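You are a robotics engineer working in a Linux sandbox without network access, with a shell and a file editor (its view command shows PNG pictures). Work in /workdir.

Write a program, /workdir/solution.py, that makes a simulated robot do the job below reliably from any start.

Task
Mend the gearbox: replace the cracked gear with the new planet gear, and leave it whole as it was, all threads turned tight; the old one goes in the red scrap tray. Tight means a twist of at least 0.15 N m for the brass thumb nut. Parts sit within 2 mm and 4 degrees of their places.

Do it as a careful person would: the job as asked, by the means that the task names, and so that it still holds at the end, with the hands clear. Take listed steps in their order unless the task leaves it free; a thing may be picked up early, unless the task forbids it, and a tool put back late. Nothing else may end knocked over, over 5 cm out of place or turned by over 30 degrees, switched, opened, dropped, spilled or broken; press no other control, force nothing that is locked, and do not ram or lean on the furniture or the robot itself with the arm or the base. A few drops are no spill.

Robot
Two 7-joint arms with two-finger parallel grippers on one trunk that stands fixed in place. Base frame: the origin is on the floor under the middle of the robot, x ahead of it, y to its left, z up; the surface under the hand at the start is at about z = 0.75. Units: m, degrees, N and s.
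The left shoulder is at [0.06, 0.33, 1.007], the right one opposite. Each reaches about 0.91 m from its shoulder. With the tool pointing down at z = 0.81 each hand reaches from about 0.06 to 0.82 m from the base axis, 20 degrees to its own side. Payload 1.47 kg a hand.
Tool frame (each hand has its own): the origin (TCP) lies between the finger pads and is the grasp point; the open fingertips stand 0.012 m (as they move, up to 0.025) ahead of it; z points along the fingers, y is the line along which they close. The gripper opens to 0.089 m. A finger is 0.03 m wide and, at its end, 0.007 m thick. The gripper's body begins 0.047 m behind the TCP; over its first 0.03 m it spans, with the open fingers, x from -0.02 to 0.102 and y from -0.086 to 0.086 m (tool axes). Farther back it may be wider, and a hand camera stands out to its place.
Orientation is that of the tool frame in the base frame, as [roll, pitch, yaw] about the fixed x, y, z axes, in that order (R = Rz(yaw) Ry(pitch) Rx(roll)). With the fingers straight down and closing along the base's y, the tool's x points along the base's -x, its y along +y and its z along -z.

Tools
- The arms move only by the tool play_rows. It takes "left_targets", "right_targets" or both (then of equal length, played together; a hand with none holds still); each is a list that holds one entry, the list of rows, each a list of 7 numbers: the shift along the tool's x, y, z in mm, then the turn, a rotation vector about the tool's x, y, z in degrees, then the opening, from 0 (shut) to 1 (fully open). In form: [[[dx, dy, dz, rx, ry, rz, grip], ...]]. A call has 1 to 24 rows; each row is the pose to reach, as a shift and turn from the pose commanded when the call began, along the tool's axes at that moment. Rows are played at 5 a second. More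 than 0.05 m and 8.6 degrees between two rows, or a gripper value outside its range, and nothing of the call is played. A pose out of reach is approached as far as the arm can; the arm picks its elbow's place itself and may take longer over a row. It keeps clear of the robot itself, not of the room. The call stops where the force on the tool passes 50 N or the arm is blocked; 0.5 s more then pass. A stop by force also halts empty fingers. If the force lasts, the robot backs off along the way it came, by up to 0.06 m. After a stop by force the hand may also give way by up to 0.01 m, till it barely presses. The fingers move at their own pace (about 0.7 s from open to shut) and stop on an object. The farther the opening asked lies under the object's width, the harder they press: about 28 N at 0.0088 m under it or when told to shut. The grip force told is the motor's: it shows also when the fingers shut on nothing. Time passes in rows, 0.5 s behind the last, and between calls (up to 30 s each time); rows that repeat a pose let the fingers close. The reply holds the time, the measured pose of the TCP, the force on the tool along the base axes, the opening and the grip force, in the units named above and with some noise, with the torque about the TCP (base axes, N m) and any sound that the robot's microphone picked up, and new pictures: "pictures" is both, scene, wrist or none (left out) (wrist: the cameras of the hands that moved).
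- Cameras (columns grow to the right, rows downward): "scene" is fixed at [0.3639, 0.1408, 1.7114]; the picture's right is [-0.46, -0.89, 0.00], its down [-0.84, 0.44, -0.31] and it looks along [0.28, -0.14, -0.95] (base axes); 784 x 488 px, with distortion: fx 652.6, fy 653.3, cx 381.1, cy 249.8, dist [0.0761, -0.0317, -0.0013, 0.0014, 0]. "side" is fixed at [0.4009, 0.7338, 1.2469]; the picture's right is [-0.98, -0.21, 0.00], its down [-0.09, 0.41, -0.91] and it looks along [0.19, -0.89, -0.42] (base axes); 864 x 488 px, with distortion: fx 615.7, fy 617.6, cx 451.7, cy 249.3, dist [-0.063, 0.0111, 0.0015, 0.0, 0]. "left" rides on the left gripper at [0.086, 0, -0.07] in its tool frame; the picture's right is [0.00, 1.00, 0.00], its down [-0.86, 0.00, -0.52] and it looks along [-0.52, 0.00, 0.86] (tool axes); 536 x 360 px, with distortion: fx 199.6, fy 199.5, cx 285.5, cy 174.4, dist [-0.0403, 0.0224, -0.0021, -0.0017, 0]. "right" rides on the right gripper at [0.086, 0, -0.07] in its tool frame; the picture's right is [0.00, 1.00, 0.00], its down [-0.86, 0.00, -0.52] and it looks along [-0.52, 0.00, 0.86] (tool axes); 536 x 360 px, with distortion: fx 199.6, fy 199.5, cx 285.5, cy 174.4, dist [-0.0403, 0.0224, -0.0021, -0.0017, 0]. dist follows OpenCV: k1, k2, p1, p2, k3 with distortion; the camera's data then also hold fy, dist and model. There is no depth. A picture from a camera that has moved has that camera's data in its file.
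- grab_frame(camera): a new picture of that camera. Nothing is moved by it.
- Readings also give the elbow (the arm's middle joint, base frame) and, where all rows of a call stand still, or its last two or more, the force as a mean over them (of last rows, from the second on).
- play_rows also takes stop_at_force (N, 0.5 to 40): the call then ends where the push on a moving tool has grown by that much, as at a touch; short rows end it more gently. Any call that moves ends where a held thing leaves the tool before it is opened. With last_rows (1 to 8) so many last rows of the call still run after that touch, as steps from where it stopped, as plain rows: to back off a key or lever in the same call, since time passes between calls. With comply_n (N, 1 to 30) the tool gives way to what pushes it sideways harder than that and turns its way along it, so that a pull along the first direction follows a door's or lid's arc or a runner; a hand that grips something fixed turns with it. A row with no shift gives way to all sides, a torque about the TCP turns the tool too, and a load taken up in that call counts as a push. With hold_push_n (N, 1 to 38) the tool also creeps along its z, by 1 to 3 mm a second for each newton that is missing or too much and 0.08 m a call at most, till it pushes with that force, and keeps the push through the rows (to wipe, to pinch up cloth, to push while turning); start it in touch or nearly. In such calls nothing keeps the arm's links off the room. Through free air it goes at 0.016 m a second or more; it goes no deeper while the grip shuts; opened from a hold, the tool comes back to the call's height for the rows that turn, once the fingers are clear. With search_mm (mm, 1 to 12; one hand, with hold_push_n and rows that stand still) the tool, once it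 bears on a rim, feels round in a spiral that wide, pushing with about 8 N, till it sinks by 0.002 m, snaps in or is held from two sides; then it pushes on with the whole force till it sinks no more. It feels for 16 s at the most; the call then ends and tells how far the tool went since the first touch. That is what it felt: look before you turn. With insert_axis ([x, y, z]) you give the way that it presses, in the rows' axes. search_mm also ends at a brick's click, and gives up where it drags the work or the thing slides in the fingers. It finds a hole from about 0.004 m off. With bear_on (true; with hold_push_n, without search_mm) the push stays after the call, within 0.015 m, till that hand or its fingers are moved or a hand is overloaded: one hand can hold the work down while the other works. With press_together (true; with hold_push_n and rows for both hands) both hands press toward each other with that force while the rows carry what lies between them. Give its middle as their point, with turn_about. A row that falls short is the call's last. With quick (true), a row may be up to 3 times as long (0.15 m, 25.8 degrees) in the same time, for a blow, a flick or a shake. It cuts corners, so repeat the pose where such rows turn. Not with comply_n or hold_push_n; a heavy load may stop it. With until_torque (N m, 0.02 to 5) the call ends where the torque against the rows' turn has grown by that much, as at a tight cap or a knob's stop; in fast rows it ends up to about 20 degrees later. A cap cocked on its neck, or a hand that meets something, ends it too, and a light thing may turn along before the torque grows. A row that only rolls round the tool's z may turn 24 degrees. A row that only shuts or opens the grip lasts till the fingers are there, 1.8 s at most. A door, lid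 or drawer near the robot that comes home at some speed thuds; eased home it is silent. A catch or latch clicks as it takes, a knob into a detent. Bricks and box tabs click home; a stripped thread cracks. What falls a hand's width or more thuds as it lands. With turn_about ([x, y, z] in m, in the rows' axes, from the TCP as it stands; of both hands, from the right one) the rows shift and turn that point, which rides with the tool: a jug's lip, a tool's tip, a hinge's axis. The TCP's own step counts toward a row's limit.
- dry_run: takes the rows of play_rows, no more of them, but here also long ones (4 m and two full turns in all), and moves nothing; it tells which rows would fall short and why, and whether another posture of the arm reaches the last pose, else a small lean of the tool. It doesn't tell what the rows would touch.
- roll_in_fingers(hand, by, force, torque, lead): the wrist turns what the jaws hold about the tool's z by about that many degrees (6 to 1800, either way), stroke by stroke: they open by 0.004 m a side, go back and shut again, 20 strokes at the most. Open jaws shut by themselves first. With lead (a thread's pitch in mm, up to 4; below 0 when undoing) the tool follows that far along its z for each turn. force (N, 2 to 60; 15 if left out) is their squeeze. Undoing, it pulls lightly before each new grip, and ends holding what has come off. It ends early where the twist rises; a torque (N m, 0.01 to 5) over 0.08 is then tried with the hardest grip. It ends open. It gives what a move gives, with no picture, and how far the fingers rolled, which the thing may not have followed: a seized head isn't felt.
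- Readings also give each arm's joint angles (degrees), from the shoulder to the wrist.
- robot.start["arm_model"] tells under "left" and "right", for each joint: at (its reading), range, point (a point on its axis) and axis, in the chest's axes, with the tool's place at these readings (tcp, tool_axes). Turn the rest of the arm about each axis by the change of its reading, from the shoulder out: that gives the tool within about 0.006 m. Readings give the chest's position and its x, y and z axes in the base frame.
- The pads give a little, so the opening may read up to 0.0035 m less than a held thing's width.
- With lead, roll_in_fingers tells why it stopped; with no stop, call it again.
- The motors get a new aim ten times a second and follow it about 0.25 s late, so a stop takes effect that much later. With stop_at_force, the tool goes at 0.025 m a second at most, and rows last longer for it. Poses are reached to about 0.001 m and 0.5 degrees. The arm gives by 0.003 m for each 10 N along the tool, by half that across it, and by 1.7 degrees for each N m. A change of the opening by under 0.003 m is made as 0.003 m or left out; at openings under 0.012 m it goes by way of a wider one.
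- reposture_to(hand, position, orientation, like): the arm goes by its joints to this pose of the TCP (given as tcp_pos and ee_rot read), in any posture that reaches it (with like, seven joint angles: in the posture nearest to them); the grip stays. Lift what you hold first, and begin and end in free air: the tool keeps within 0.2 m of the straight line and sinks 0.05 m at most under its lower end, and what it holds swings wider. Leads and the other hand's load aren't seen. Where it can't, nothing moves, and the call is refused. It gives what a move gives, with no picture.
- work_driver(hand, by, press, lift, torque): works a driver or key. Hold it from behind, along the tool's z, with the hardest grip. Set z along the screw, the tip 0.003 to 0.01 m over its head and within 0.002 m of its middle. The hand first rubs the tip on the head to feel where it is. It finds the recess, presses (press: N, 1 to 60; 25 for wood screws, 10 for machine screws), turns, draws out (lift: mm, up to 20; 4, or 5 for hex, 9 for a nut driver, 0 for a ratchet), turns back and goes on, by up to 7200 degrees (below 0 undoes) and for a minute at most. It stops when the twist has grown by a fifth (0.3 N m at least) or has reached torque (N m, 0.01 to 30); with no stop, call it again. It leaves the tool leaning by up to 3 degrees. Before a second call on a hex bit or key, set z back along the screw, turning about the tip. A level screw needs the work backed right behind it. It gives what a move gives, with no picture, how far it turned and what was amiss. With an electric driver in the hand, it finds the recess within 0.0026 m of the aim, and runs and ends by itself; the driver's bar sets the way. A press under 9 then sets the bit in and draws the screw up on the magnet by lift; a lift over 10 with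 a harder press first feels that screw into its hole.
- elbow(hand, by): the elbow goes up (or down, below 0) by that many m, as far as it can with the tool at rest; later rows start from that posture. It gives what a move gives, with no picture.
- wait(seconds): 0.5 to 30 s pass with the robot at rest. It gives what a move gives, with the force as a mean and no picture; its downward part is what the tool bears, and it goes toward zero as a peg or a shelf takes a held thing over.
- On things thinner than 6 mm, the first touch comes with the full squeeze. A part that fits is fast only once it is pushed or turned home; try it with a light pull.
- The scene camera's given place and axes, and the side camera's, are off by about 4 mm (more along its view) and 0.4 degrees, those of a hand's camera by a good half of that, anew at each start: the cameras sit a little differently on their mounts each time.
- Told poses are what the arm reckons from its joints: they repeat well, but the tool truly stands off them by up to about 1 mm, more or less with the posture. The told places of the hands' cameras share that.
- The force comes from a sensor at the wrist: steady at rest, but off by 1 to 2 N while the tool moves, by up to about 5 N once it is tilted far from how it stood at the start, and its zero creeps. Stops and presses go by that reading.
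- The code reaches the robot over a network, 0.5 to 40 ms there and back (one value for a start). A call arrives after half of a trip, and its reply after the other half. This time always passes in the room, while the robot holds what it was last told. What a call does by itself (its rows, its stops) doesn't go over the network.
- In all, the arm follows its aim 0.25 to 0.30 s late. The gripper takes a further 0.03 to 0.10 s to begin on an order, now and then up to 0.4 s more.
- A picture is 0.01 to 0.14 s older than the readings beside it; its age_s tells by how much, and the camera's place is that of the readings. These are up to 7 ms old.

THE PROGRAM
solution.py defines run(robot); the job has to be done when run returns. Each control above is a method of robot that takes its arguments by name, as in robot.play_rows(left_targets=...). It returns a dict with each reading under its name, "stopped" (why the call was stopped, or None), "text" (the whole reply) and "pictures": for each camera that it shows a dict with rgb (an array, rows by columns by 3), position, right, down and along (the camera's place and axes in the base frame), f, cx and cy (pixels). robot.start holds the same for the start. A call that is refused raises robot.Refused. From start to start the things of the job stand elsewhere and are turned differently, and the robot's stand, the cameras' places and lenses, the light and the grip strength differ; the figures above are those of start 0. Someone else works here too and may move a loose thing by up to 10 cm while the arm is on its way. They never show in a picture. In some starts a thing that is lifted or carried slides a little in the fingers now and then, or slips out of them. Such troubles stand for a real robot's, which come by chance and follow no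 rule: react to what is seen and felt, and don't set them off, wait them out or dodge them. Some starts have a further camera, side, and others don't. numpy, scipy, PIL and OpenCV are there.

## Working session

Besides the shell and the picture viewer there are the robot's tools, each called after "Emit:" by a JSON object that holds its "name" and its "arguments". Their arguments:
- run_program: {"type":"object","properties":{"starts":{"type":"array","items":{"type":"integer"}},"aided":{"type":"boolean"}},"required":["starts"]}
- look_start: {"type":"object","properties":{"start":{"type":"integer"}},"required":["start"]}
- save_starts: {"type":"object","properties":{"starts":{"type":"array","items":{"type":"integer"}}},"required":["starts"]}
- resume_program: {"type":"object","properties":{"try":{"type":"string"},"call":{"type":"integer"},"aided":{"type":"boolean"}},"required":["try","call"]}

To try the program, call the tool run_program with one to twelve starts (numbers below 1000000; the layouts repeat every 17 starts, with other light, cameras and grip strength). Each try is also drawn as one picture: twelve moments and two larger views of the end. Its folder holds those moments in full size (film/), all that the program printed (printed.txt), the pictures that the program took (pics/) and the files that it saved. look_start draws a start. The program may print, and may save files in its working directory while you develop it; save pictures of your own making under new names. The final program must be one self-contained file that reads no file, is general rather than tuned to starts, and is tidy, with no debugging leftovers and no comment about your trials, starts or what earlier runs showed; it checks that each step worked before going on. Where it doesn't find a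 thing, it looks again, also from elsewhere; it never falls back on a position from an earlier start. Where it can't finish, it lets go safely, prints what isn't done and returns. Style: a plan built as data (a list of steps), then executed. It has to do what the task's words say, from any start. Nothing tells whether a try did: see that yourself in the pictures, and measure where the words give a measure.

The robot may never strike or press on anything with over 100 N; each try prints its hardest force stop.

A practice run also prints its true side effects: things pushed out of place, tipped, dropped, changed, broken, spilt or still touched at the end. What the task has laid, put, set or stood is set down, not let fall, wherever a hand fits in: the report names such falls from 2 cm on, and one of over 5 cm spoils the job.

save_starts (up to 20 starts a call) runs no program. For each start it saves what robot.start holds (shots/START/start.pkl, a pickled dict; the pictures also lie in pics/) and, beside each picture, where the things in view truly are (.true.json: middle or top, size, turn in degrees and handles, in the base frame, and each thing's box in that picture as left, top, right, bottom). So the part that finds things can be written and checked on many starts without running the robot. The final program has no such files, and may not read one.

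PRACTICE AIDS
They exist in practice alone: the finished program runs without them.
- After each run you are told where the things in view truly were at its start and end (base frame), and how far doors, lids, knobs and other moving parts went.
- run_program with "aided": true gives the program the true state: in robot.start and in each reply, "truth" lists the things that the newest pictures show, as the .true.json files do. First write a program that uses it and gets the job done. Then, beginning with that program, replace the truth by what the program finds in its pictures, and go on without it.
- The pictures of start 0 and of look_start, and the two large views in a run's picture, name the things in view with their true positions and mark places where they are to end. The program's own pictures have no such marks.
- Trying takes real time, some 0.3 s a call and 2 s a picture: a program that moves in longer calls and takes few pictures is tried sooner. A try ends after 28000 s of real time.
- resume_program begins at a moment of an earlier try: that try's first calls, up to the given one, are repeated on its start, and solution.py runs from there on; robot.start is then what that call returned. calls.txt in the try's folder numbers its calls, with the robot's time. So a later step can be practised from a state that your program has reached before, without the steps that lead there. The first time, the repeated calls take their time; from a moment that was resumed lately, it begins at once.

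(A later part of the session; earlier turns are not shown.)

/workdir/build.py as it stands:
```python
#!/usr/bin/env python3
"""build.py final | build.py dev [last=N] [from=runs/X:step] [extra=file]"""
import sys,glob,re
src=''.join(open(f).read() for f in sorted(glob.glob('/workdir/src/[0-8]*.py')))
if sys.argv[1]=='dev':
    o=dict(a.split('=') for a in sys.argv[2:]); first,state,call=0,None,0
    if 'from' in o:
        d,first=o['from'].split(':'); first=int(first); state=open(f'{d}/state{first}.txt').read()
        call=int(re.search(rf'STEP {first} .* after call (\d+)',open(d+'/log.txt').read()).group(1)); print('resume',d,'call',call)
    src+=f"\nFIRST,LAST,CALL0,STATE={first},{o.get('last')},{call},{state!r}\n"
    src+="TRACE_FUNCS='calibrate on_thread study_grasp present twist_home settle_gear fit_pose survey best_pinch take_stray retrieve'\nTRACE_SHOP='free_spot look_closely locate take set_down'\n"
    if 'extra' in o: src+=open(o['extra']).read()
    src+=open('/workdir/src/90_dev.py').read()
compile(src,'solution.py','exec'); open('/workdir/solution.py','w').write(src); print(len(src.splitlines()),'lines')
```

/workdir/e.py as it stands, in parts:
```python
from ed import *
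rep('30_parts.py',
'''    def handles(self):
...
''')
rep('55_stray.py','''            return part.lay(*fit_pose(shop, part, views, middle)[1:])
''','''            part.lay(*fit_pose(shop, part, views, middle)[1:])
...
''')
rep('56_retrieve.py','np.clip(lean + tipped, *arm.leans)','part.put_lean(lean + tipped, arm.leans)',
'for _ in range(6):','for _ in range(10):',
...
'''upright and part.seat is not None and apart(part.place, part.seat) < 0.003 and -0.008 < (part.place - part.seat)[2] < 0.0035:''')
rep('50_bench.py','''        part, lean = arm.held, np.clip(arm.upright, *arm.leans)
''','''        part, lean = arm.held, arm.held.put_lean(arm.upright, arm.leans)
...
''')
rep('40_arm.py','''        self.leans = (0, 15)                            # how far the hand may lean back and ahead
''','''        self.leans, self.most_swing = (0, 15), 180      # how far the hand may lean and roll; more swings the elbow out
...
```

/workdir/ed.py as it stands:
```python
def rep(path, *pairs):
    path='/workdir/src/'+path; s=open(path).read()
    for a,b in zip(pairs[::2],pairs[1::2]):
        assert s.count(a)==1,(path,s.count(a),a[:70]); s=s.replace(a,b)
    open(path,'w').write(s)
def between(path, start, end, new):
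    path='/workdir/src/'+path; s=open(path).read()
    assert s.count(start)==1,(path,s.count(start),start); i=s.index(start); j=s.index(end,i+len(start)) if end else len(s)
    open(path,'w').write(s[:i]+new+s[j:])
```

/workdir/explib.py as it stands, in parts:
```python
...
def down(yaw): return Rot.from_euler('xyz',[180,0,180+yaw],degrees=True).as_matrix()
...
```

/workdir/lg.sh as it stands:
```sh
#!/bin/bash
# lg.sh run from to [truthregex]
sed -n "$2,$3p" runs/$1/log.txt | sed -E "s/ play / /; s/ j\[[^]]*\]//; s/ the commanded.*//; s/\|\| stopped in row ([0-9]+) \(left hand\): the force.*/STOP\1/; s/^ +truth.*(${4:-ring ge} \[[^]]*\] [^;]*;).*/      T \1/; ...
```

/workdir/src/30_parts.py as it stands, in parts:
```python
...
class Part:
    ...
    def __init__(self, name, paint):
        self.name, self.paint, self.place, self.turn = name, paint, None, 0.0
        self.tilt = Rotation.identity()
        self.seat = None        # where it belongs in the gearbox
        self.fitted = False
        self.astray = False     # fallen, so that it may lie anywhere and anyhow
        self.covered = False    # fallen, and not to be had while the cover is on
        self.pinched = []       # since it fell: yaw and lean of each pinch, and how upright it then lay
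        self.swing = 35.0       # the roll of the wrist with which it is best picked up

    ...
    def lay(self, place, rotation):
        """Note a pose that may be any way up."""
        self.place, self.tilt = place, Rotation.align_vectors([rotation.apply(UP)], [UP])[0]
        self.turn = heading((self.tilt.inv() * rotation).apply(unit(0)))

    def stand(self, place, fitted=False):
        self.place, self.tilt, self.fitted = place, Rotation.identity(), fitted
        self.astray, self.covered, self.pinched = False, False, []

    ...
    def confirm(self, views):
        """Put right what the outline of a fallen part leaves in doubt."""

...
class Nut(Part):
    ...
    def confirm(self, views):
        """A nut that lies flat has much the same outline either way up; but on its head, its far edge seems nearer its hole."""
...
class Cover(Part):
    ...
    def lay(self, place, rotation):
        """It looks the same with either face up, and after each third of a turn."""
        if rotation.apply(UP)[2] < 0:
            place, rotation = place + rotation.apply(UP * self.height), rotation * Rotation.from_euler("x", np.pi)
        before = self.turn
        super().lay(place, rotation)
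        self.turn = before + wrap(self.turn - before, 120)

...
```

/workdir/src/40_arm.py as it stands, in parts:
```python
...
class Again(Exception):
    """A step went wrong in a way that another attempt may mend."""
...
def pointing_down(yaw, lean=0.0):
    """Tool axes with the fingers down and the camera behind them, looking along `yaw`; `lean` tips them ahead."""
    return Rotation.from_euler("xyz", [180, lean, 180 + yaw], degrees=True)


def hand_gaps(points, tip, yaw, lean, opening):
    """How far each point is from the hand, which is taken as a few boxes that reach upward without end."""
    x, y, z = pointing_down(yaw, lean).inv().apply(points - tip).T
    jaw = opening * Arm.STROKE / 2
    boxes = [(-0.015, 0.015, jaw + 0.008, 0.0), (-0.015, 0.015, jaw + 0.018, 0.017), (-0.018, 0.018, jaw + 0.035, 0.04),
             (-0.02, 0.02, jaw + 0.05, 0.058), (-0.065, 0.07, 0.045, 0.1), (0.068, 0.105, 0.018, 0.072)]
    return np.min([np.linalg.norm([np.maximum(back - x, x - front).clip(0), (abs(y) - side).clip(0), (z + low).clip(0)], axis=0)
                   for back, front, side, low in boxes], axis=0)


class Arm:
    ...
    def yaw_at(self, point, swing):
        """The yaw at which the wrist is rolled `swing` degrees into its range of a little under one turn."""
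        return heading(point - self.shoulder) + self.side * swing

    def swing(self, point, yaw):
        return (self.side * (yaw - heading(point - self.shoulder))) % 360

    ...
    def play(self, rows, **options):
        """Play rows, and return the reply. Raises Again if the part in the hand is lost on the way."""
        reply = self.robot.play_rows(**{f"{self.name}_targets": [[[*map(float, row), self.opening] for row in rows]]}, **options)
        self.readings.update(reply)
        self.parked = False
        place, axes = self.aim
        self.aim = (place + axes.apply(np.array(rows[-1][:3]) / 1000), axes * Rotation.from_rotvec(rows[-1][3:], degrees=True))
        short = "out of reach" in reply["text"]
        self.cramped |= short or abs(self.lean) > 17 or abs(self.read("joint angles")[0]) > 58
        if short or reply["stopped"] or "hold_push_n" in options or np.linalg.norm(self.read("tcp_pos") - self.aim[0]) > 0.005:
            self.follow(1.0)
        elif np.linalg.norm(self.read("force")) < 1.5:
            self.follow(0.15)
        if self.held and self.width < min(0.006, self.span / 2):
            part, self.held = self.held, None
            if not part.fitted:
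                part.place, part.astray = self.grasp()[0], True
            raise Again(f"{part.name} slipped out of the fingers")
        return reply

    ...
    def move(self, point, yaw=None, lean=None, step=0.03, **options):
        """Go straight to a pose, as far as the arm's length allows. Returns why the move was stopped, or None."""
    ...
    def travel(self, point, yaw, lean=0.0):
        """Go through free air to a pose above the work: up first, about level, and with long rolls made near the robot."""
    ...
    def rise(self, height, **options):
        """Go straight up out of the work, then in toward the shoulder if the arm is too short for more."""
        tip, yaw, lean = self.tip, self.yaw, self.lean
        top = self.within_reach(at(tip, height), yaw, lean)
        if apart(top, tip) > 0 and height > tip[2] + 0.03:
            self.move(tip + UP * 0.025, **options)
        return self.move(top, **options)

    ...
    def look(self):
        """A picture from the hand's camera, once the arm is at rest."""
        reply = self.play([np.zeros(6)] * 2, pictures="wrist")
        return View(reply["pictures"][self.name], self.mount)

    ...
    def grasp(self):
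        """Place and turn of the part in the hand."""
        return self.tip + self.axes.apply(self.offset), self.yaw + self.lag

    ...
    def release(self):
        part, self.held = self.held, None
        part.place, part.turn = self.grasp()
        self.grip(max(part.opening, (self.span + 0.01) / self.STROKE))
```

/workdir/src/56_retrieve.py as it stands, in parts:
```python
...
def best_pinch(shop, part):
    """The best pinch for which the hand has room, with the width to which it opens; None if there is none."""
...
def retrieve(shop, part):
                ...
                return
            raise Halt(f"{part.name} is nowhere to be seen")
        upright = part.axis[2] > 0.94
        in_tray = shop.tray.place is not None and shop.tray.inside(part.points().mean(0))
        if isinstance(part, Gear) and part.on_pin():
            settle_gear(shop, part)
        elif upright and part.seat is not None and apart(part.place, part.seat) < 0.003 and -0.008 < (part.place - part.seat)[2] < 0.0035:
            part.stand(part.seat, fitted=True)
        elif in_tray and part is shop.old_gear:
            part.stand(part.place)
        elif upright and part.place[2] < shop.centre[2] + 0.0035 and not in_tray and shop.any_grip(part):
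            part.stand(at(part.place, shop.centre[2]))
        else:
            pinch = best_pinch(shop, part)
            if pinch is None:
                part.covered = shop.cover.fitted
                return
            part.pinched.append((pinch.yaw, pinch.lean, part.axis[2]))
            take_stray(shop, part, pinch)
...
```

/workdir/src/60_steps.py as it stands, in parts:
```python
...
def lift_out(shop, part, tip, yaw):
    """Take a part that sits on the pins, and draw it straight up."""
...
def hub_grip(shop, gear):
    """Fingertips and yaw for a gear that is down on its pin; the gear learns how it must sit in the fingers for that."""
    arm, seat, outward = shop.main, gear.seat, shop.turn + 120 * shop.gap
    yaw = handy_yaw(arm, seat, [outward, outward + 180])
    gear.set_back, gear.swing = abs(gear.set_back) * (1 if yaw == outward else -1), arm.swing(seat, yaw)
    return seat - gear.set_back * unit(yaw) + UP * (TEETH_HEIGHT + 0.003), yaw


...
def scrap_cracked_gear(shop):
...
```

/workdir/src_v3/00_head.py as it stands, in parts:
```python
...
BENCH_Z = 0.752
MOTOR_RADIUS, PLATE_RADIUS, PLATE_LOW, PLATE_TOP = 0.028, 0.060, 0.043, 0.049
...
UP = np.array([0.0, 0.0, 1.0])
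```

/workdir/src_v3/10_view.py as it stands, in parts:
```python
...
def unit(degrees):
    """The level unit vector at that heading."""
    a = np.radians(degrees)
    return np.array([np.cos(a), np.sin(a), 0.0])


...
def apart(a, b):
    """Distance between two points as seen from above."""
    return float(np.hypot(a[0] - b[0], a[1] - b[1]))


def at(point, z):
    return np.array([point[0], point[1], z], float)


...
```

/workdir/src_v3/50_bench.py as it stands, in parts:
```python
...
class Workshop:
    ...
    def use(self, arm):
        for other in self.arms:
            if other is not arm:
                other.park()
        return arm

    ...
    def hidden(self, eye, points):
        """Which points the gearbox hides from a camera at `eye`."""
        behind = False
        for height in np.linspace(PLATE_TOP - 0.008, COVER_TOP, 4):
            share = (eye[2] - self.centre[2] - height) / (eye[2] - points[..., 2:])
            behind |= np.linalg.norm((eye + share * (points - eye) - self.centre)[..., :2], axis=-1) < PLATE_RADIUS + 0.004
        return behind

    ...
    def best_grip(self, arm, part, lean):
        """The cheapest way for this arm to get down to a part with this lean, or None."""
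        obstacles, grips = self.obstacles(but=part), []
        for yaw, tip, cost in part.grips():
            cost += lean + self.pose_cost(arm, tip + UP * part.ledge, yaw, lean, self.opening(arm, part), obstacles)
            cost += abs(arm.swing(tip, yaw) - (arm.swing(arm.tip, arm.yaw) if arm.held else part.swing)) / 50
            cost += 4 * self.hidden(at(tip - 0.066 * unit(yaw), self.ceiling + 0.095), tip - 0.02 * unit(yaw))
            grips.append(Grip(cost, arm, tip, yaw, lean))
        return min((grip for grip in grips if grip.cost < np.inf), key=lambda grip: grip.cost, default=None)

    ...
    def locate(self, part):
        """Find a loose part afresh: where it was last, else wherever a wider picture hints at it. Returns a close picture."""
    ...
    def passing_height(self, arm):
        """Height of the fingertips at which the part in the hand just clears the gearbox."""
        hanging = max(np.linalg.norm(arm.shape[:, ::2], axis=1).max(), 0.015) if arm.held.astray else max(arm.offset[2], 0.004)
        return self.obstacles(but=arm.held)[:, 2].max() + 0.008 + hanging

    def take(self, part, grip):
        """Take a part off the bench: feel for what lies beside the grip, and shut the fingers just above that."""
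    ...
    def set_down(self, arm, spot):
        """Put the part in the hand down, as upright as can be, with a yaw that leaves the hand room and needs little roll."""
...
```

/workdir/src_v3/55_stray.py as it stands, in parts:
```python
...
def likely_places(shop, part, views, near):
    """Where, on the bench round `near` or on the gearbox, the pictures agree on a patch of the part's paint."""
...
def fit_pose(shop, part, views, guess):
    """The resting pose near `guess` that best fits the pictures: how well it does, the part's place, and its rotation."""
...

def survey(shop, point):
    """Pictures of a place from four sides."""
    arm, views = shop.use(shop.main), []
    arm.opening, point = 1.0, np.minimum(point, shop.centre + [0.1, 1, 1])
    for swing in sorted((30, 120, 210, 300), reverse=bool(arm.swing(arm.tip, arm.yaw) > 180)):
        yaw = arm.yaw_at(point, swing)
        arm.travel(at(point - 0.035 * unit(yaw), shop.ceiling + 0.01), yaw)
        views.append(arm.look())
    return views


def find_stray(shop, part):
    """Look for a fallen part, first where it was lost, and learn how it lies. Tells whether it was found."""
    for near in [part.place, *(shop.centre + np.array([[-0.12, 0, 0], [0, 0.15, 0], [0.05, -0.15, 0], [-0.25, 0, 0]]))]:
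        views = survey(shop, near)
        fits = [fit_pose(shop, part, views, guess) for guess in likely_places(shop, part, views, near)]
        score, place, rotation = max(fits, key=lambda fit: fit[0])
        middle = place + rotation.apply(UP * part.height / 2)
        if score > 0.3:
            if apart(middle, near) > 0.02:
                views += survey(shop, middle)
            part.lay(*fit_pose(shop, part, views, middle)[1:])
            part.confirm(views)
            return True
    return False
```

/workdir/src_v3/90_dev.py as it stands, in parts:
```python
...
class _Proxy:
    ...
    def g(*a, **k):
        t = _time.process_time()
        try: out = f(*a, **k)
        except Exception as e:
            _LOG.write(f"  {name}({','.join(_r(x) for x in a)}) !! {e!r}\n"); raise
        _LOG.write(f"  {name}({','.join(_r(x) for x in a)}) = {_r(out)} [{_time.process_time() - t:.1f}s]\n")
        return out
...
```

```bash
cd /workdir; python3 - <<'E'
from ed import *
between('55_stray.py',"def survey(shop, point):",None,
'''def survey(shop, point):
    """Pictures of a place from four sides; of one on the bench, from sides where the gearbox does not hide it."""
    arm, views, height = shop.use(shop.main), [], shop.ceiling + 0.01
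    arm.opening, point = 1.0, np.minimum(point, shop.centre + [0.1, 1, 1])
    yaws = [arm.yaw_at(point, swing) for swing in range(30, 301, 15)]
    open_sides = [yaw for yaw in yaws if not shop.hidden(eye_over(at(point - 0.035 * unit(yaw), height), yaw), point)]
    if len(open_sides) > 3 and point[2] < shop.centre[2] + PLATE_LOW:
        yaws = open_sides
    for index in np.linspace(0, len(yaws) - 1, 4).round().astype(int)[::-1 if arm.swing(arm.tip, arm.yaw) > 180 else 1]:
        arm.travel(at(point - 0.035 * unit(yaws[index]), height), yaws[index])
        views.append(arm.look())
    return views


def find_stray(shop, part):
    """Look for a fallen part, first where it was lost, and learn how it lies. Tells whether it was found."""
    for near in [part.place, *(shop.centre + np.array([[-0.12, 0, 0], [0, 0.15, 0], [0.05, -0.15, 0], [-0.25, 0, 0]]))]:
        views = survey(shop, near)
        fits = [fit_pose(shop, part, views, guess) for guess in likely_places(shop, part, views, near)]
        score, place, rotation = max(fits, key=lambda fit: fit[0])
        middle = place + rotation.apply(UP * part.height / 2)
        if score < 0.15:
            continue
        if score < 0.3 or apart(middle, near) > 0.02:
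            views += survey(shop, middle)
        second_score, place, rotation = fit_pose(shop, part, views, middle)
        if max(score, second_score) > 0.3:
            part.lay(place, rotation)
            part.confirm(views)
            return True
    return False
''')
rep('40_arm.py',"def hand_gaps(points",'''def eye_over(tip, yaw):
    """Where the hand's camera is when the fingers point straight down."""
    return tip - 0.086 * unit(yaw) + UP * 0.095


def hand_gaps(points''')
rep('50_bench.py',"self.hidden(at(tip - 0.066 * unit(yaw), self.ceiling + 0.095), tip - 0.02 * unit(yaw))","self.hidden(eye_over(at(tip + 0.02 * unit(yaw), self.ceiling), yaw), tip - 0.02 * unit(yaw))")
E
grep -n "PRINT\|STEP 13" runs/024_start40/log.txt; n=$(grep -n "did not get hold" runs/024_start40/log.txt | head -1 | cut -d: -f1); ./lg.sh 024_start40 $((n-18)) $n 'brass t[^;]*;[^;]*;[^;]*' | cut -c1-170;  n=$(grep -n "hard to get" runs/024_start40/log.txt | head -1 | cut -d: -f1); sed -n "$((n-60)),$((n))p" runs/024_start40/log.txt | grep -v "^    #" | sed -E 's/(sun|planet|ring|gearbox|cracked|red scr)[^;]*;? ?//g' | cut -c1-150 | uniq;
```

```text
450:STEP 13 screw_on_nut[1] after call 323 t526
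466:PRINT trying again: the fingers did not get hold of the second nut
485:PRINT trying again: the second nut is hard to get at
713:PRINT the gearbox is mended
 twist_home(left) = 0.2
 #322 t525 l n1 [0,0,0,0,0,0,0.4] -> [615.8,80.0,858.1] [-179.9,0.1,-126.7] F[0,-0.1,-0.4] T01 w35.5 
 #323 t526 l n2 [0.8,-0.6,-31.4,0,-0.1,-0.1,0.4] -> [615.9,79.3,890.2] [-179.8,0.1,-126.6] F[0.2,-0.2,-0.5] T0.01 w35.5 
STEP 13 screw_on_nut[1] after call 323 t526
 #324 t528 l n7 [34.4,120.6,0,-0.1,0.1,-45.1,0.4] -> [497.8,124.7,889.6] [179.9,0.1,-81.7] F[0,-0.2,-0.4] T01 w35.5 
 #325 t531 l n9 [0,0,0,0,0,-211.6,0.4] -> [498.8,124.1,889.5] [180.0,0.1,130.0] F[0,-0.6,-0.4] T0.0 w35.5 
 #326 t531 l n1 [-0.1,0.1,0,0,0,0,0.4] -> [498.6,123.8,889.3] [-180.0,0.1,129.7] F[0,-0.4,-0.4] T0.0 w35.5 
 #327 t532 l n2 [0,0,0,0,0,0,0.4] -> [498.6,123.8,889.4] [-180.0,0.1,129.7] F[0,-0.3,-0.3] T0.0 w35.5 pictures=wrist
 T brass t [486,140,759] -80/0; brass t [486,11,759] -115/0; cracked [691,83,766] 36/0;
 measure(second nut,pic327,[485.8 139.7 751.6],0.018) = ([485.5 140.2 751.6],0)
 look_closely(,second nut,[485.8 139.7 751.5]) = (pic327,True)
 locate(,second nut) = pic327
 #328 t533 l n1 [20.7,0.2,-0.1,0,0,-0.1,0.4] -> [485.4,139.7,889.7] [-180.0,0.2,129.7] F[0,-0.1,-0.5] T0.0 w35.5 
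 #329 t538 l n11 [0.1,0.1,108.0,0,0,0,0.4] -> [485.3,139.7,781.1] [-180.0,0,129.7] F[-0.1,-0.3,-0.3] T0.0 w35.5 stop_at_force=6
 #330 t540 l n11 [0,0.1,10.9,0,0,0,0.4] -> [485.4,139.5,776.3] [-180.0,0,129.7] F[-0.2,-0.4,0.2] T0.0 w35.5 stop_at_force=2.5 STOP7
 #331 t541 l n1 [0.4,0.5,-3.5,0,0,-0.3,0.4] -> [485.9,140.8,780.3] [180.0,0.1,130.3] F[-0.1,-0.5,-0.5] T0.01 w35.5 
 #332 t542 l n1 [0,0,0,0,0,0,0] -> [485.9,140.9,780.3] [180.0,0.1,130.3] F[-0.3,-0.3,-0.3] T0.01 w0.0 
 #333 t543 l n1 [0,0,0,0,0,0,0.4] -> [485.9,140.9,780.3] [180.0,0.1,130.3] F[-0.1,-0.4,-0.5] T0.01 w35.9 
 take(,second nut,(0.03911,left,[485.5 140.2 751.6],310,0)) !! Again('the fingers did not get hold of the second nut')
  twist_home(left) = 0.2 [0.0s]
STEP 13 screw_on_nut[1] after call 323 t526
      truth brass t [616, 80, 837] -16/0; brass t [486, 140, 759] -80/0; brass t [486, 11, 759] -115/0; 
  measure(second nut,pic327,[485.8 139.7 751.6],0.018) = ([485.5 140.2 751.6],0) [0.0s]
  look_closely(,second nut,[485.8 139.7 751.5]) = (pic327,True) [0.1s]
  locate(,second nut) = pic327 [0.1s]
  take(,second nut,(0.03911,left,[485.5 140.2 751.6],310,0)) !! Again('the fingers did not get hold of the second nut')
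PRINT trying again: the fingers did not get hold of the second nut
      truth brass t [616, 80, 837] -16/0; brass t [535, 119, 759] -81/0; brass t [486, 11, 759] -115/0; 
  measure(second nut,pic336,[485.5 140.2 751.6],0.018) = None [0.0s]
      truth brass t [616, 80, 837] -16/0; brass t [535, 119, 759] -81/0; brass t [486, 11, 759] -115/0; 
  measure(second nut,pic338,[485.5 140.2 751.6],0.018) = None [0.0s]
  look_closely(,second nut,[485.5 140.2 751.9]) = (pic338,False) [0.2s]
  hints(second nut,pic338,[586.   79.9 751.6],0.35) = ([538.  115.9 751.6],[628.   31.9 751.6],[480.    9.9 751.6],[742.  -24.1 751.6]) [0.0s]
      truth brass t [616, 80, 837] -16/0; brass t [535, 119, 759] -81/0; brass t [486, 11, 759] -115/0; 
  measure(second nut,pic341,[538.  115.9 751.6],0.018) = ([534.5 118.9 751.6],0) [0.0s]
  look_closely(,second nut,[538.  115.9 751.6]) = (pic341,True) [0.3s]
  locate(,second nut) = pic341 [0.6s]
PRINT trying again: the second nut is hard to get at
```

```bash
cd /workdir; n=$(grep -n "in the way of the right" runs/024_start46/log.txt | head -1 | cut -d: -f1); sed -n "$((n-9)),$((n+1))p" runs/024_start46/log.txt | sed -E 's/(sun|planet|ring|gearbox|brass)[^;]*;? ?//g; s/ j\[[^]]*\]//; s/ the commanded.*//' | cut -c1-230; ./build.py dev from=runs/024_start42:9
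```

```text
  take(,cracked gear,(0.1547,right,[472.8 108.4 752.4],19.46,0)) = None [0.0s]
    #239 t396 play r n4 [1.2, 0.2, -90.4, -0.0, 0.0, -0.2, 0.0] -> [470.0, 107.4, 877.4] [-180.0, -0.1, -160.4] F[-0.4, 0.2, -0.3] T0.0 w18.0 
    #240 t400 play r n11 [-111.8, -284.3, -0.2, -0.0, -0.0, 29.7, 0.0] -> [671.0, -121.1, 876.8] [-179.7, -0.1, 170.2] F[-0.4, 0.5, -0.4] T0.0 w18.0 
    #241 t400 grab  camera=right || taken
      truth cracked [676, -123, 850] 100/0; red scr [679, -125, 763] -153/0
  measure(scrap tray,pic241,[ 672.  -122.   752.4],0.02) = ([ 670.4 -122.8  752.4],26.57) [0.0s]
    #242 t402 play r n6 [4.6, 2.1, -0.3, -0.0, 0.0, 40.0, 0.0] -> [666.0, -118.7, 876.6] [-179.8, -0.1, 130.0] F[-0.2, 0.4, -0.2] T0.0 w18.0 
    #243 t402 play r n2 [-0.2, 0.2, 57.7, -0.0, -0.0, 0.0, 0.0] -> [666.8, -118.1, 820.3] [-179.9, 0.0, 130.1] F[-0.3, 0.0, 0.5] T0.0 w18.0 
    #244 t404 play r n3 [-0.2, 0.0, 22.0, -0.0, 0.0, 0.0, 0.0] -> [666.5, -118.2, 798.8] [-179.8, -0.1, 130.1] F[0.0, 0.5, 0.6] T0.01 w18.0 stop_at_force=6 || stopped in row 3 (right hand): the force on the tool changed by as much
  set_down(,right,[ 670.4 -122.8  755.4]) !! Again('something was in the way of the right hand')
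PRINT trying again: something was in the way of the right hand
resume runs/024_start42 call 219
1950 lines
```

```bash
cd /workdir; cat > x1.py <<'E'
_ch=clear_hands; _once=[]
def clear_hands(shop):
    if not _once:
        _once.append(1); g=shop.old_gear; g.fitted=False; g.astray=True; g.place=np.array([.5887,.0198,.8421])
        for a in shop.arms: a.parked=False; a.opening=0.4
    return _ch(shop)
E
./build.py dev from=runs/024_start42:9 last=11 extra=x1.py
```

```text
resume runs/024_start42 call 219
1956 lines
```

Emit:
{"name": "resume_program", "arguments": {"try": "024_start42", "call": 249, "aided": true}}

```text
start 42: the program ran to its end; ended at 421 s after 4 calls; force stops 0; side effects: gb planet old was dropped, not set down; picture: runs/025_start42/film.png
truly, at the start (base frame, m): sun gear middle [0.586, 0.08, 0.811], turned -90.0 degrees; planet gear middle [0.616, 0.08, 0.811], turned 10.0 degrees; planet gear middle [0.596, -0.028, 0.762], turned -158.0 degrees; planet gear middle [0.571, 0.054, 0.811], turned -110.0 degrees; ring gear middle [0.586, 0.08, 0.811], turned -90.0 degrees; gearbox cover middle [0.586, 0.08, 0.826], turned -90.0 degrees; brass thumb nut middle [0.616, 0.08, 0.837], turned -90.0 degrees; brass thumb nut middle [0.571, 0.106, 0.837], turned -90.0 degrees; brass thumb nut middle [0.571, 0.054, 0.837], turned -90.0 degrees; cracked gear middle [0.571, 0.106, 0.811], turned 130.0 degrees; scrap top [0.716, -0.09, 0.756], turned -90.0 degrees; nozzle case middle [0.471, 0.415, 0.773], turned -90.0 degrees; glue stick middle [0.561, 0.415, 0.793], turned -90.0 degrees; grease pot middle [0.471, 0.495, 0.771], turned -90.0 degrees; cleaner bottle middle [0.561, 0.495, 0.8], turned -90.0 degrees
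truly, at the end (base frame, m): sun gear middle [0.586, 0.08, 0.811], turned -90.0 degrees; planet gear middle [0.616, 0.08, 0.811], turned 10.0 degrees; planet gear middle [0.596, -0.028, 0.762], turned -158.0 degrees; planet gear middle [0.571, 0.054, 0.811], turned -110.0 degrees; ring gear middle [0.586, 0.08, 0.811], turned -90.0 degrees; gearbox cover middle [0.526, 0.23, 0.756], turned -80.0 degrees; brass thumb nut middle [0.627, 0.21, 0.759], turned -85.0 degrees; brass thumb nut middle [0.486, 0.14, 0.759], turned -82.0 degrees; brass thumb nut middle [0.502, 0.012, 0.759], turned -104.0 degrees; cracked gear middle [0.534, 0.048, 0.762], turned 52.0 degrees; scrap top [0.716, -0.09, 0.756], turned -90.0 degrees; red scrap tray middle [0.716, -0.09, 0.763], turned -90.0 degrees; gearbox leaflet middle [0.885, 0.11, 0.885], turned -88.0 degrees; nozzle case middle [0.471, 0.415, 0.773], turned -90.0 degrees; glue stick middle [0.561, 0.415, 0.793], turned -90.0 degrees; grease pot middle [0.471, 0.495, 0.771], turned -90.0 degrees
stopped: row 1 steps farther than a row can; nothing moved; not done: put the cracked gear in the tray, fit th
t=0 calls=219 right elbow min 0
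```

```bash
cd /workdir; ./ev.py 025; grep "survey\|fit_pose" runs/025_start42/log.txt | cut -c1-170 | sed 's/(pic[^)]*),\[/[/'
```

```text
== runs/025_start42
 2[9] PRINT stopped: row 1 steps farther than a row can; nothing moved; not done: put the cracked gear in the tray, fit the new gear
```

```bash
cd /workdir; sed -i 's/a.parked=False; a.opening=0.4/a.parked=False; a.opening=0.4; a.follow(1.0)/' x1.py; ./build.py dev from=runs/024_start42:9 last=11 extra=x1.py
```

```text
resume runs/024_start42 call 219
1956 lines
```

Emit:
{"name": "resume_program", "arguments": {"try": "024_start42", "call": 249, "aided": true}}

```text
start 42: the program ran to its end; ended at 545 s after 55 calls; force stops 0; side effects: gb planet old was dropped, not set down; picture: runs/026_start42/film.png
truly, at the start (base frame, m): sun gear middle [0.586, 0.08, 0.811], turned -90.0 degrees; planet gear middle [0.616, 0.08, 0.811], turned 10.0 degrees; planet gear middle [0.596, -0.028, 0.762], turned -158.0 degrees; planet gear middle [0.571, 0.054, 0.811], turned -110.0 degrees; ring gear middle [0.586, 0.08, 0.811], turned -90.0 degrees; gearbox cover middle [0.586, 0.08, 0.826], turned -90.0 degrees; brass thumb nut middle [0.616, 0.08, 0.837], turned -90.0 degrees; brass thumb nut middle [0.571, 0.106, 0.837], turned -90.0 degrees; brass thumb nut middle [0.571, 0.054, 0.837], turned -90.0 degrees; cracked gear middle [0.571, 0.106, 0.811], turned 130.0 degrees; scrap top [0.716, -0.09, 0.756], turned -90.0 degrees; nozzle case middle [0.471, 0.415, 0.773], turned -90.0 degrees; glue stick middle [0.561, 0.415, 0.793], turned -90.0 degrees; grease pot middle [0.471, 0.495, 0.771], turned -90.0 degrees; cleaner bottle middle [0.561, 0.495, 0.8], turned -90.0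 degrees
truly, at the end (base frame, m): sun gear middle [0.586, 0.08, 0.811], turned -90.0 degrees; planet gear middle [0.616, 0.08, 0.811], turned 10.0 degrees; planet gear middle [0.571, 0.106, 0.811], turned -150.0 degrees; planet gear middle [0.571, 0.054, 0.811], turned -110.0 degrees; ring gear middle [0.586, 0.08, 0.811], turned -90.0 degrees; gearbox cover middle [0.526, 0.23, 0.756], turned -80.0 degrees; brass thumb nut middle [0.627, 0.21, 0.759], turned -85.0 degrees; brass thumb nut middle [0.486, 0.14, 0.759], turned -82.0 degrees; brass thumb nut middle [0.502, 0.012, 0.759], turned -104.0 degrees; cracked gear middle [0.724, -0.091, 0.766], turned 96.0 degrees; scrap top [0.716, -0.09, 0.756], turned -90.0 degrees; red scrap tray middle [0.716, -0.09, 0.763], turned -90.0 degrees; gearbox leaflet middle [0.885, 0.11, 0.885], turned -88.0 degrees; glue stick middle [0.561, 0.415, 0.793], turned -90.0 degrees; nozzle case middle [0.471, 0.415, 0.773], turned -90.0 degrees; cleaner bottle middle [0.561, 0.495, 0.8], turned -90.0 degrees
the gearbox is mended
t=545 calls=274 right elbow min -0.277
```

```bash
cd /workdir; ./ev.py 026; grep "survey\|fit_pose" runs/026_start42/log.txt | cut -c1-170 | sed 's/(pic[^)]*),\[/[/'
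```

```text
== runs/026_start42
  fit (0.8308,[724.3 -90.8 755.3],axis[ 0.08 -0.01 1. ]) | true cracked [724, -91, 766] 96/0
 90[10] PRINT the gearbox is mended
  survey(,[588.7  19.8 842.1]) = (pic225,pic228,pic231,pic235) [0.2s]
  fit_pose(,cracked gear,[718.7 -86.2 767.9]) = (0.5315,[724.9 -90.7 754.7],axis[ 0.05 -0.07  1.  ]) [3.8s]
  fit_pose(,cracked gear,[486.7 137.8 775.9]) = (0.1212,[494.4 129.9 782.7],axis[-0.38 -0.88  0.28]) [3.9s]
  fit_pose(,cracked gear,[576.1  49.8 831.9]) = (-0.05112,[566.1  97.4 820.2],axis[-0.81  0.53 -0.25]) [4.3s]
  fit_pose(,cracked gear,[612.1  77.8 823.9]) = (0.03346,[605.6 138.4 814.7],axis[-0.5  -0.87  0.03]) [4.0s]
  survey(,[725.3 -91.4 764.6]) = (pic237,pic241,pic245,pic248) [0.2s]
  fit_pose(,cracked gear,[725.3 -91.4 764.6]) = (0.8308,[724.3 -90.8 755.3],axis[ 0.08 -0.01  1.  ]) [7.3s]
```

```bash
cd /workdir; python3 - <<'E'
from ed import *
rep('56_retrieve.py',"""        elif in_tray and part is shop.old_gear:
            part.stand(part.place)
        elif upright and""","""        elif in_tray and part is shop.old_gear and not (part.fallen and len(part.pinched) < 3 and best_pinch(shop, part)):
            part.stand(part.place)
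        elif upright and""")
rep('40_arm.py',"""                part.place, part.astray = self.grasp()[0], True
""","""                part.place, part.astray = self.grasp()[0], True
                part.fallen = part.place[2] > BENCH_Z + 0.025
""","""        part.place, part.turn = self.grasp()
""","""        (part.place, part.turn), part.fallen = self.grasp(), False
""")
rep('30_parts.py',"""        self.astray = False     # fallen, so that it may lie anywhere and anyhow
        self.covered = False    # fallen, and not to be had while the cover is on
        self.pinched = []       # since it fell: yaw and lean of each pinch, and how upright it then lay
""","""        self.fallen = False     # it fell from some height and has not been set down since
        self.astray = False     # it may lie anywhere and anyhow
        self.covered = False    # astray, and not to be had while the cover is on
        self.pinched = []       # since it went astray: yaw and lean of each pinch, and how upright it then lay
""")
E
cat > x1.py <<'E'
_once=[]
def dev_scrap_cracked_gear(shop):
    if not _once:
        _once.append(1); arm,g=shop.main,shop.old_gear
        lift_out(shop,g,*hub_grip(shop,g))
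        yaw=30; spot=shop.centre-0.063*unit(yaw)
        arm.travel(at(spot-0.06*unit(yaw),shop.ceiling+0.01),yaw,35)
        arm.move(at(spot-0.06*unit(yaw),shop.centre[2]+0.03),yaw,35)
        arm.move(at(spot,shop.centre[2]+0.022),yaw,35,step=0.005,stop_at_force=4)
        arm.release(); arm.move(arm.tip+0.06*pointing_down(yaw,35).apply(-UP),yaw,35); arm.rise(shop.ceiling)
        g.astray=True; g.place=np.array([.5887,.0198,.8421]); raise Again('test')
    if len(_once)==1:
        _once.append(1); arm,g=shop.arms[1],shop.old_gear
        shop.locate(g); shop.take(g,shop.best_grip(arm,g,0) or shop.best_grip(arm,g,5))
        _, _, tip, yaw, lean = shop.best_grip(arm, shop.tray, 0)
        arm.travel(at(tip, shop.passing_height(arm)), yaw, lean); arm.release(); g.astray=g.fallen=True; raise Again('test2')
    return scrap_cracked_gear(shop)
E
./build.py dev from=runs/024_start42:9 last=10 extra=x1.py
```

```text
resume runs/024_start42 call 219
1969 lines
```

Emit:
{"name": "resume_program", "arguments": {"try": "024_start42", "call": 219, "aided": true}}

```text
start 42: the program ran to its end; ended at 755 s after 172 calls; force stops 0; side effects: none; picture: runs/027_start42/film.png
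truly, at the start (base frame, m): sun gear middle [0.586, 0.08, 0.811], turned -90.0 degrees; planet gear middle [0.616, 0.08, 0.811], turned 10.0 degrees; planet gear middle [0.596, -0.028, 0.762], turned -158.0 degrees; planet gear middle [0.571, 0.054, 0.811], turned -110.0 degrees; ring gear middle [0.586, 0.08, 0.811], turned -90.0 degrees; gearbox cover middle [0.586, 0.08, 0.826], turned -90.0 degrees; brass thumb nut middle [0.616, 0.08, 0.837], turned -90.0 degrees; brass thumb nut middle [0.571, 0.106, 0.837], turned -90.0 degrees; brass thumb nut middle [0.571, 0.054, 0.837], turned -90.0 degrees; cracked gear middle [0.571, 0.106, 0.811], turned 130.0 degrees; scrap top [0.716, -0.09, 0.756], turned -90.0 degrees; nozzle case middle [0.471, 0.415, 0.773], turned -90.0 degrees; glue stick middle [0.561, 0.415, 0.793], turned -90.0 degrees; grease pot middle [0.471, 0.495, 0.771], turned -90.0 degrees; cleaner bottle middle [0.561, 0.495, 0.8], turned -90.0 degrees
truly, at the end (base frame, m): sun gear middle [0.586, 0.08, 0.811], turned -90.0 degrees; planet gear middle [0.616, 0.08, 0.811], turned 10.0 degrees; planet gear middle [0.596, -0.028, 0.762], turned -158.0 degrees; planet gear middle [0.571, 0.054, 0.811], turned -110.0 degrees; ring gear middle [0.586, 0.08, 0.811], turned -90.0 degrees; gearbox cover middle [0.526, 0.23, 0.756], turned -80.0 degrees; brass thumb nut middle [0.627, 0.21, 0.759], turned -85.0 degrees; brass thumb nut middle [0.486, 0.14, 0.759], turned -82.0 degrees; brass thumb nut middle [0.514, 0.013, 0.759], turned -109.0 degrees; cracked gear middle [0.718, -0.089, 0.766], turned 31.0 degrees; scrap top [0.716, -0.09, 0.756], turned -90.0 degrees; red scrap tray middle [0.716, -0.09, 0.763], turned -90.0 degrees; gearbox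 leaflet middle [0.885, 0.11, 0.885], turned -88.0 degrees; nozzle case middle [0.471, 0.415, 0.773], turned -90.0 degrees; glue stick middle [0.561, 0.415, 0.793], turned -90.0 degrees; grease pot middle [0.471, 0.495, 0.771], turned -90.0 degrees
trying again: test
trying again: test2
the gearbox is mended
t=755 calls=391 right elbow min -0.3409
```

```bash
cd /workdir; ./ev.py 027; grep "survey\|fit_pose" runs/027_start42/log.txt | cut -c1-170 | sed 's/(pic[^)]*),\[/[/' | head -12
```

```text
== runs/027_start42
 18[9] PRINT trying again: test
  fit (0.8301,[501.1 27.4 764.9],axis[-0.28 0.46 0.84]) | true cracked [499, 31, 771] 57/36
 63[9]  best_pinch(,cracked gear) = (26.1,left,[497. 34. 777.2],131.9,-40,0.03365) [1.9s]
  fit (1.155,[427.4 60.8 751.5],axis[ 0.02 -0.06 1. ]) | true cracked [427, 60, 760] 60/0
 134[9] PRINT trying again: test2
  fit (1.097,[714. -89.9 754.8],axis[ 0.07 -0.01 1. ]) | true red scr [716, -90, 763] -90/0
 162[9]  best_pinch(,cracked gear) = (26.91,left,[719.7 -91.2 770.5],345.2,15,0.03131) [6.7s]
 163[9]  best_pinch(,cracked gear) = (26.91,left,[719.7 -91.2 770.5],345.2,15,0.03131) [6.5s]
  fit (1.178,[525.4 -48.4 753. ],axis[-0. -0.1 1. ]) | true cracked [526, -49, 762] 26/0
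 256[9] PRINT the gearbox is mended
  survey(,[588.7  19.8 842.1]) = (pic241,pic244,pic247,pic251) [0.2s]
  fit_pose(,cracked gear,[502.7  29.8 775.9]) = (0.7568,[501.3  27.9 765. ],axis[-0.28  0.46  0.85]) [3.8s]
  fit_pose(,cracked gear,[478.7  17.8 759.9]) = (0.8754,[501.6  28.4 765.1],axis[-0.3   0.47  0.83]) [3.4s]
  fit_pose(,cracked gear,[486.7 137.8 775.9]) = (0.08202,[488.  127.3 772.8],axis[-0.52 -0.72  0.46]) [3.4s]
  fit_pose(,cracked gear,[540.1  77.8 855.9]) = (0.005806,[510.8 106.1 798.7],axis[ 0.92 -0.02 -0.4 ]) [3.7s]
  survey(,[498.7  33.1 773.4]) = (pic253,pic256,pic260,pic264) [0.2s]
  fit_pose(,cracked gear,[498.7  33.1 773.4]) = (0.8301,[501.1  27.4 764.9],axis[-0.28  0.46  0.84]) [5.6s]
  survey(,[426.1  59.1 753.3]) = (pic288,pic291,pic294,pic298) [0.2s]
  fit_pose(,cracked gear,[428.1  61.1 759.9]) = (1.163,[427.4  60.9 750.9],axis[-0.02 -0.04  1.  ]) [3.8s]
  fit_pose(,cracked gear,[568.1 105.8 831.9]) = (-0.04305,[569.5  98.  815.9],axis[ 0.25  0.93 -0.27]) [3.8s]
  fit_pose(,cracked gear,[568.1  53.8 831.9]) = (-0.0317,[604.3  54.1 831.5],axis[-0.66 -0.74 -0.13]) [3.9s]
  fit_pose(,cracked gear,[572.1 121.8 799.9]) = (0.0133,[582.4 128.  771.1],axis[-0.79 -0.59 -0.16]) [3.6s]
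```

```bash
cd /workdir; cat > x1.py <<'E'
_once=[]
def dev_scrap_cracked_gear(shop):
    if not _once:
        _once.append(1); arm,g=shop.main,shop.old_gear
        lift_out(shop,g,*hub_grip(shop,g))
        d=unit(190); shop.set_down(arm,shop.centre+0.092*d)
        arm.opening=0.25; yaw=10
        arm.travel(at(shop.centre+0.15*d,shop.ceiling),yaw,20)
        arm.move(shop.centre+0.15*d+UP*0.007,yaw,20)
        arm.move(shop.centre+0.089*d+UP*0.007,yaw,20,step=0.005,stop_at_force=6)
        arm.move(shop.centre+0.12*d+UP*0.02,yaw,20); arm.rise(shop.ceiling)
        g.astray=True; g.place=np.array([.5887,.0198,.8421]); raise Again('test')
    return scrap_cracked_gear(shop)
E
./build.py dev from=runs/024_start42:9 last=10 extra=x1.py
```

```text
resume runs/024_start42 call 219
1965 lines
```

Emit:
{"name": "resume_program", "arguments": {"try": "024_start42", "call": 219, "aided": true}}

```text
start 42: the program ran to its end; ended at 613 s after 118 calls; force stops 0; side effects: none; picture: runs/028_start42/film.png
truly, at the start (base frame, m): sun gear middle [0.586, 0.08, 0.811], turned -90.0 degrees; planet gear middle [0.616, 0.08, 0.811], turned 10.0 degrees; planet gear middle [0.596, -0.028, 0.762], turned -158.0 degrees; planet gear middle [0.571, 0.054, 0.811], turned -110.0 degrees; ring gear middle [0.586, 0.08, 0.811], turned -90.0 degrees; gearbox cover middle [0.586, 0.08, 0.826], turned -90.0 degrees; brass thumb nut middle [0.616, 0.08, 0.837], turned -90.0 degrees; brass thumb nut middle [0.571, 0.106, 0.837], turned -90.0 degrees; brass thumb nut middle [0.571, 0.054, 0.837], turned -90.0 degrees; cracked gear middle [0.571, 0.106, 0.811], turned 130.0 degrees; scrap top [0.716, -0.09, 0.756], turned -90.0 degrees; nozzle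 case middle [0.471, 0.415, 0.773], turned -90.0 degrees; glue stick middle [0.561, 0.415, 0.793], turned -90.0 degrees; grease pot middle [0.471, 0.495, 0.771], turned -90.0 degrees; cleaner bottle middle [0.561, 0.495, 0.8], turned -90.0 degrees
truly, at the end (base frame, m): sun gear middle [0.586, 0.08, 0.811], turned -91.0 degrees; planet gear middle [0.616, 0.08, 0.811], turned 10.0 degrees; planet gear middle [0.596, -0.028, 0.762], turned -158.0 degrees; planet gear middle [0.571, 0.054, 0.811], turned -109.0 degrees; ring gear middle [0.586, 0.08, 0.811], turned -90.0 degrees; gearbox cover middle [0.526, 0.23, 0.756], turned -80.0 degrees; brass thumb nut middle [0.627, 0.21, 0.759], turned -85.0 degrees; brass thumb nut middle [0.486, 0.14, 0.759], turned -82.0 degrees; brass thumb nut middle [0.502, 0.012, 0.759], turned -104.0 degrees; cracked gear middle [0.718, -0.09, 0.766], turned 31.0 degrees; scrap top [0.717, -0.09, 0.756], turned -90.0 degrees; red scrap tray middle [0.717, -0.09, 0.763], turned -90.0 degrees; gearbox leaflet middle [0.885, 0.11, 0.885], turned -88.0 degrees; nozzle case middle [0.471, 0.415, 0.773], turned -90.0 degrees; glue stick middle [0.561, 0.415, 0.793], turned -90.0 degrees; grease pot middle [0.471, 0.495, 0.771], turned -90.0 degrees
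trying again: test
trying again: something was in the way of the right hand
the gearbox is mended
t=613 calls=337 right elbow min -0.305
```

```bash
cd /workdir; ./ev.py 028; grep "survey\|fit_pose" runs/028_start42/log.txt | cut -c1-170 | sed 's/(pic[^)]*),\[/[/' | head -8
```

```text
== runs/028_start42
 23[9] PRINT trying again: test
  fit (0.8139,[513.3 68.9 752. ],axis[ 0.07 -0.08 0.99]) | true cracked [514, 67, 762] 38/0
 102[9]  set_down(,right,[717.1 -90.2 754.9]) !! Again('something was in the way of the right hand')
 103[9] PRINT trying again: something was in the way of the right hand
  fit (1.178,[518.8 -49.6 753. ],axis[ 0.01 -0.01 1. ]) | true cracked [519, -50, 762] 34/0
 184[9] PRINT the gearbox is mended
  survey(,[588.7  19.8 842.1]) = (pic245,pic248,pic251,pic255) [0.2s]
  fit_pose(,cracked gear,[506.7  65.8 767.9]) = (0.5725,[512.6  68.7 752.7],axis[ 0.03 -0.13  0.99]) [4.6s]
  fit_pose(,cracked gear,[486.7 137.8 775.9]) = (0.07945,[487.6 129.2 773.9],axis[-0.4  -0.81  0.42]) [5.1s]
  fit_pose(,cracked gear,[520.1  49.8 791.9]) = (0.4762,[513.   69.2 752.6],axis[ 0.02 -0.13  0.99]) [4.8s]
  fit_pose(,cracked gear,[532.1  29.8 815.9]) = (0.1993,[513.6  55.9 770.6],axis[ 0.45  0.57 -0.69]) [5.2s]
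  survey(,[512.9  67.4 762.6]) = (pic257,pic260,pic264,pic266) [0.2s]
  fit_pose(,cracked gear,[512.9  67.4 762.6]) = (0.8139,[513.3  68.9 752. ],axis[ 0.07 -0.08  0.99]) [5.7s]
  survey(,[525.7 -51.  762.8]) = (pic299,pic302,pic305,pic309) [0.2s]
```

```bash
cd /workdir; sed -n "88,102p" runs/028_start42/log.txt | sed -E 's/(sun|planet|ring|gearbox|brass)[^;]*;? ?//g; s/ j\[[^]]*\]//; s/ the commanded.*//' | cut -c1-230; grep -h -B1 "in the way" runs/02[0-4]_*/log.txt | grep "stop_at" | sed -E 's/ j\[[^]]*\]//' | cut -c1-200
```

```text
    #278 t480 play r n16 [54.4, 374.2, 252.1, 0.0, 0.0, -35.6, 0.4] -> [508.3, 67.3, 891.3] [179.9, 0.2, -172.5] F[0.0, -0.1, 0.3] T0.03 w40.5 
    #279 t484 play r n11 [0.3, -0.2, 99.2, 0.0, 0.0, -0.0, 0.4] -> [508.0, 66.3, 791.4] [179.8, 0.1, -172.5] F[0.0, -0.4, 0.1] T0.02 w40.5 stop_at_force=6
    #280 t488 play r n12 [0.1, 0.0, 11.1, 0.0, 0.0, -0.0, 0.4] -> [508.5, 66.7, 780.9] [179.8, 0.2, -172.5] F[0.0, -0.5, 0.1] T0.02 w40.5 stop_at_force=2.5
    #281 t488 play r n1 [0.2, -0.0, -7.9, 0.0, 0.0, -0.0, 0.4] -> [508.3, 66.1, 788.4] [179.8, 0.2, -172.5] F[0.2, -0.5, -0.1] T0.02 w40.5 
    #282 t490 play r n1 [0.0, 0.0, 0.0, 0.0, 0.0, 0.0, 0.0] -> [508.4, 66.0, 788.5] [179.8, 0.2, -172.5] F[0.2, -0.4, -0.1] T0.01 w17.7 
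  take(,cracked gear,(22.59,right,[507.   66.2 751.9],7.662,0)) = None [0.0s]
    #283 t491 play r n4 [-1.0, -0.1, -91.4, 0.1, -0.1, 0.1, 0.0] -> [508.5, 67.1, 880.1] [179.8, 0.1, -172.4] F[-0.2, -0.3, -0.6] T0.03 w17.7 
    #284 t494 play r n9 [-185.5, -182.2, 0.6, 0.1, 0.2, 17.5, 0.0] -> [716.0, -89.6, 880.0] [-179.9, 0.2, 170.0] F[0.0, -0.6, -0.1] T0.01 w17.7 
    #285 t494 grab  camera=right || taken
      truth cracked [720, -91, 849] 25/22; red scr [716, -90, 763] -90/0
  measure(scrap tray,pic285,[716.1 -90.2 751.9],0.02) = ([717.1 -90.2 751.9],90) [0.0s]
    #286 t495 play r n1 [5.2, -0.2, 0.1, -0.0, -0.2, -0.0, 0.0] -> [710.6, -88.7, 879.3] [-179.9, 0.2, 170.0] F[0.0, -0.4, -0.3] T0.01 w17.7 
    #287 t496 play r n2 [0.1, -0.1, 57.9, -0.0, 0.0, 0.0, 0.0] -> [710.9, -89.6, 822.3] [-179.9, 0.3, 169.9] F[0.2, -0.4, 0.2] T0.02 w17.7 
    #288 t498 play r n3 [0.1, 0.0, 22.1, -0.0, 0.0, -0.0, 0.0] -> [711.6, -88.9, 803.3] [-179.9, 0.3, 169.9] F[0.1, -0.5, 0.4] T0.01 w17.7 stop_at_force=6 || stopped in row 3 (right hand): the force on the tool changed by as much 
  set_down(,right,[717.1 -90.2 754.9]) !! Again('something was in the way of the right hand')
    #272 t453 play l n11 [-0.1, -0.0, 108.0, -0.0, -0.0, 0.0, 0.3] -> [551.2, 235.3, 784.9] [179.9, 0.0, -169.6] F[-0.4, 0.1, 0.7] T-0.02 w26.9 stop_at_force=6 || stopped in row 11 (left hand): the fo
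    #238 t388 play l n10 [0.1, -0.0, 99.0, 0.0, 0.0, 0.0, 0.3] -> [671.5, 4.0, 797.6] [180.0, 0.1, 178.9] F[-0.1, 0.4, 0.5] T0.0 w28.8 stop_at_force=6 || stopped in row 10 (left hand): the force on th
    #244 t404 play r n3 [-0.2, 0.0, 22.0, -0.0, 0.0, 0.0, 0.0] -> [666.5, -118.2, 798.8] [-179.8, -0.1, 130.1] F[0.0, 0.5, 0.6] T0.01 w18.0 stop_at_force=6 || stopped in row 3 (right hand): the force 
```

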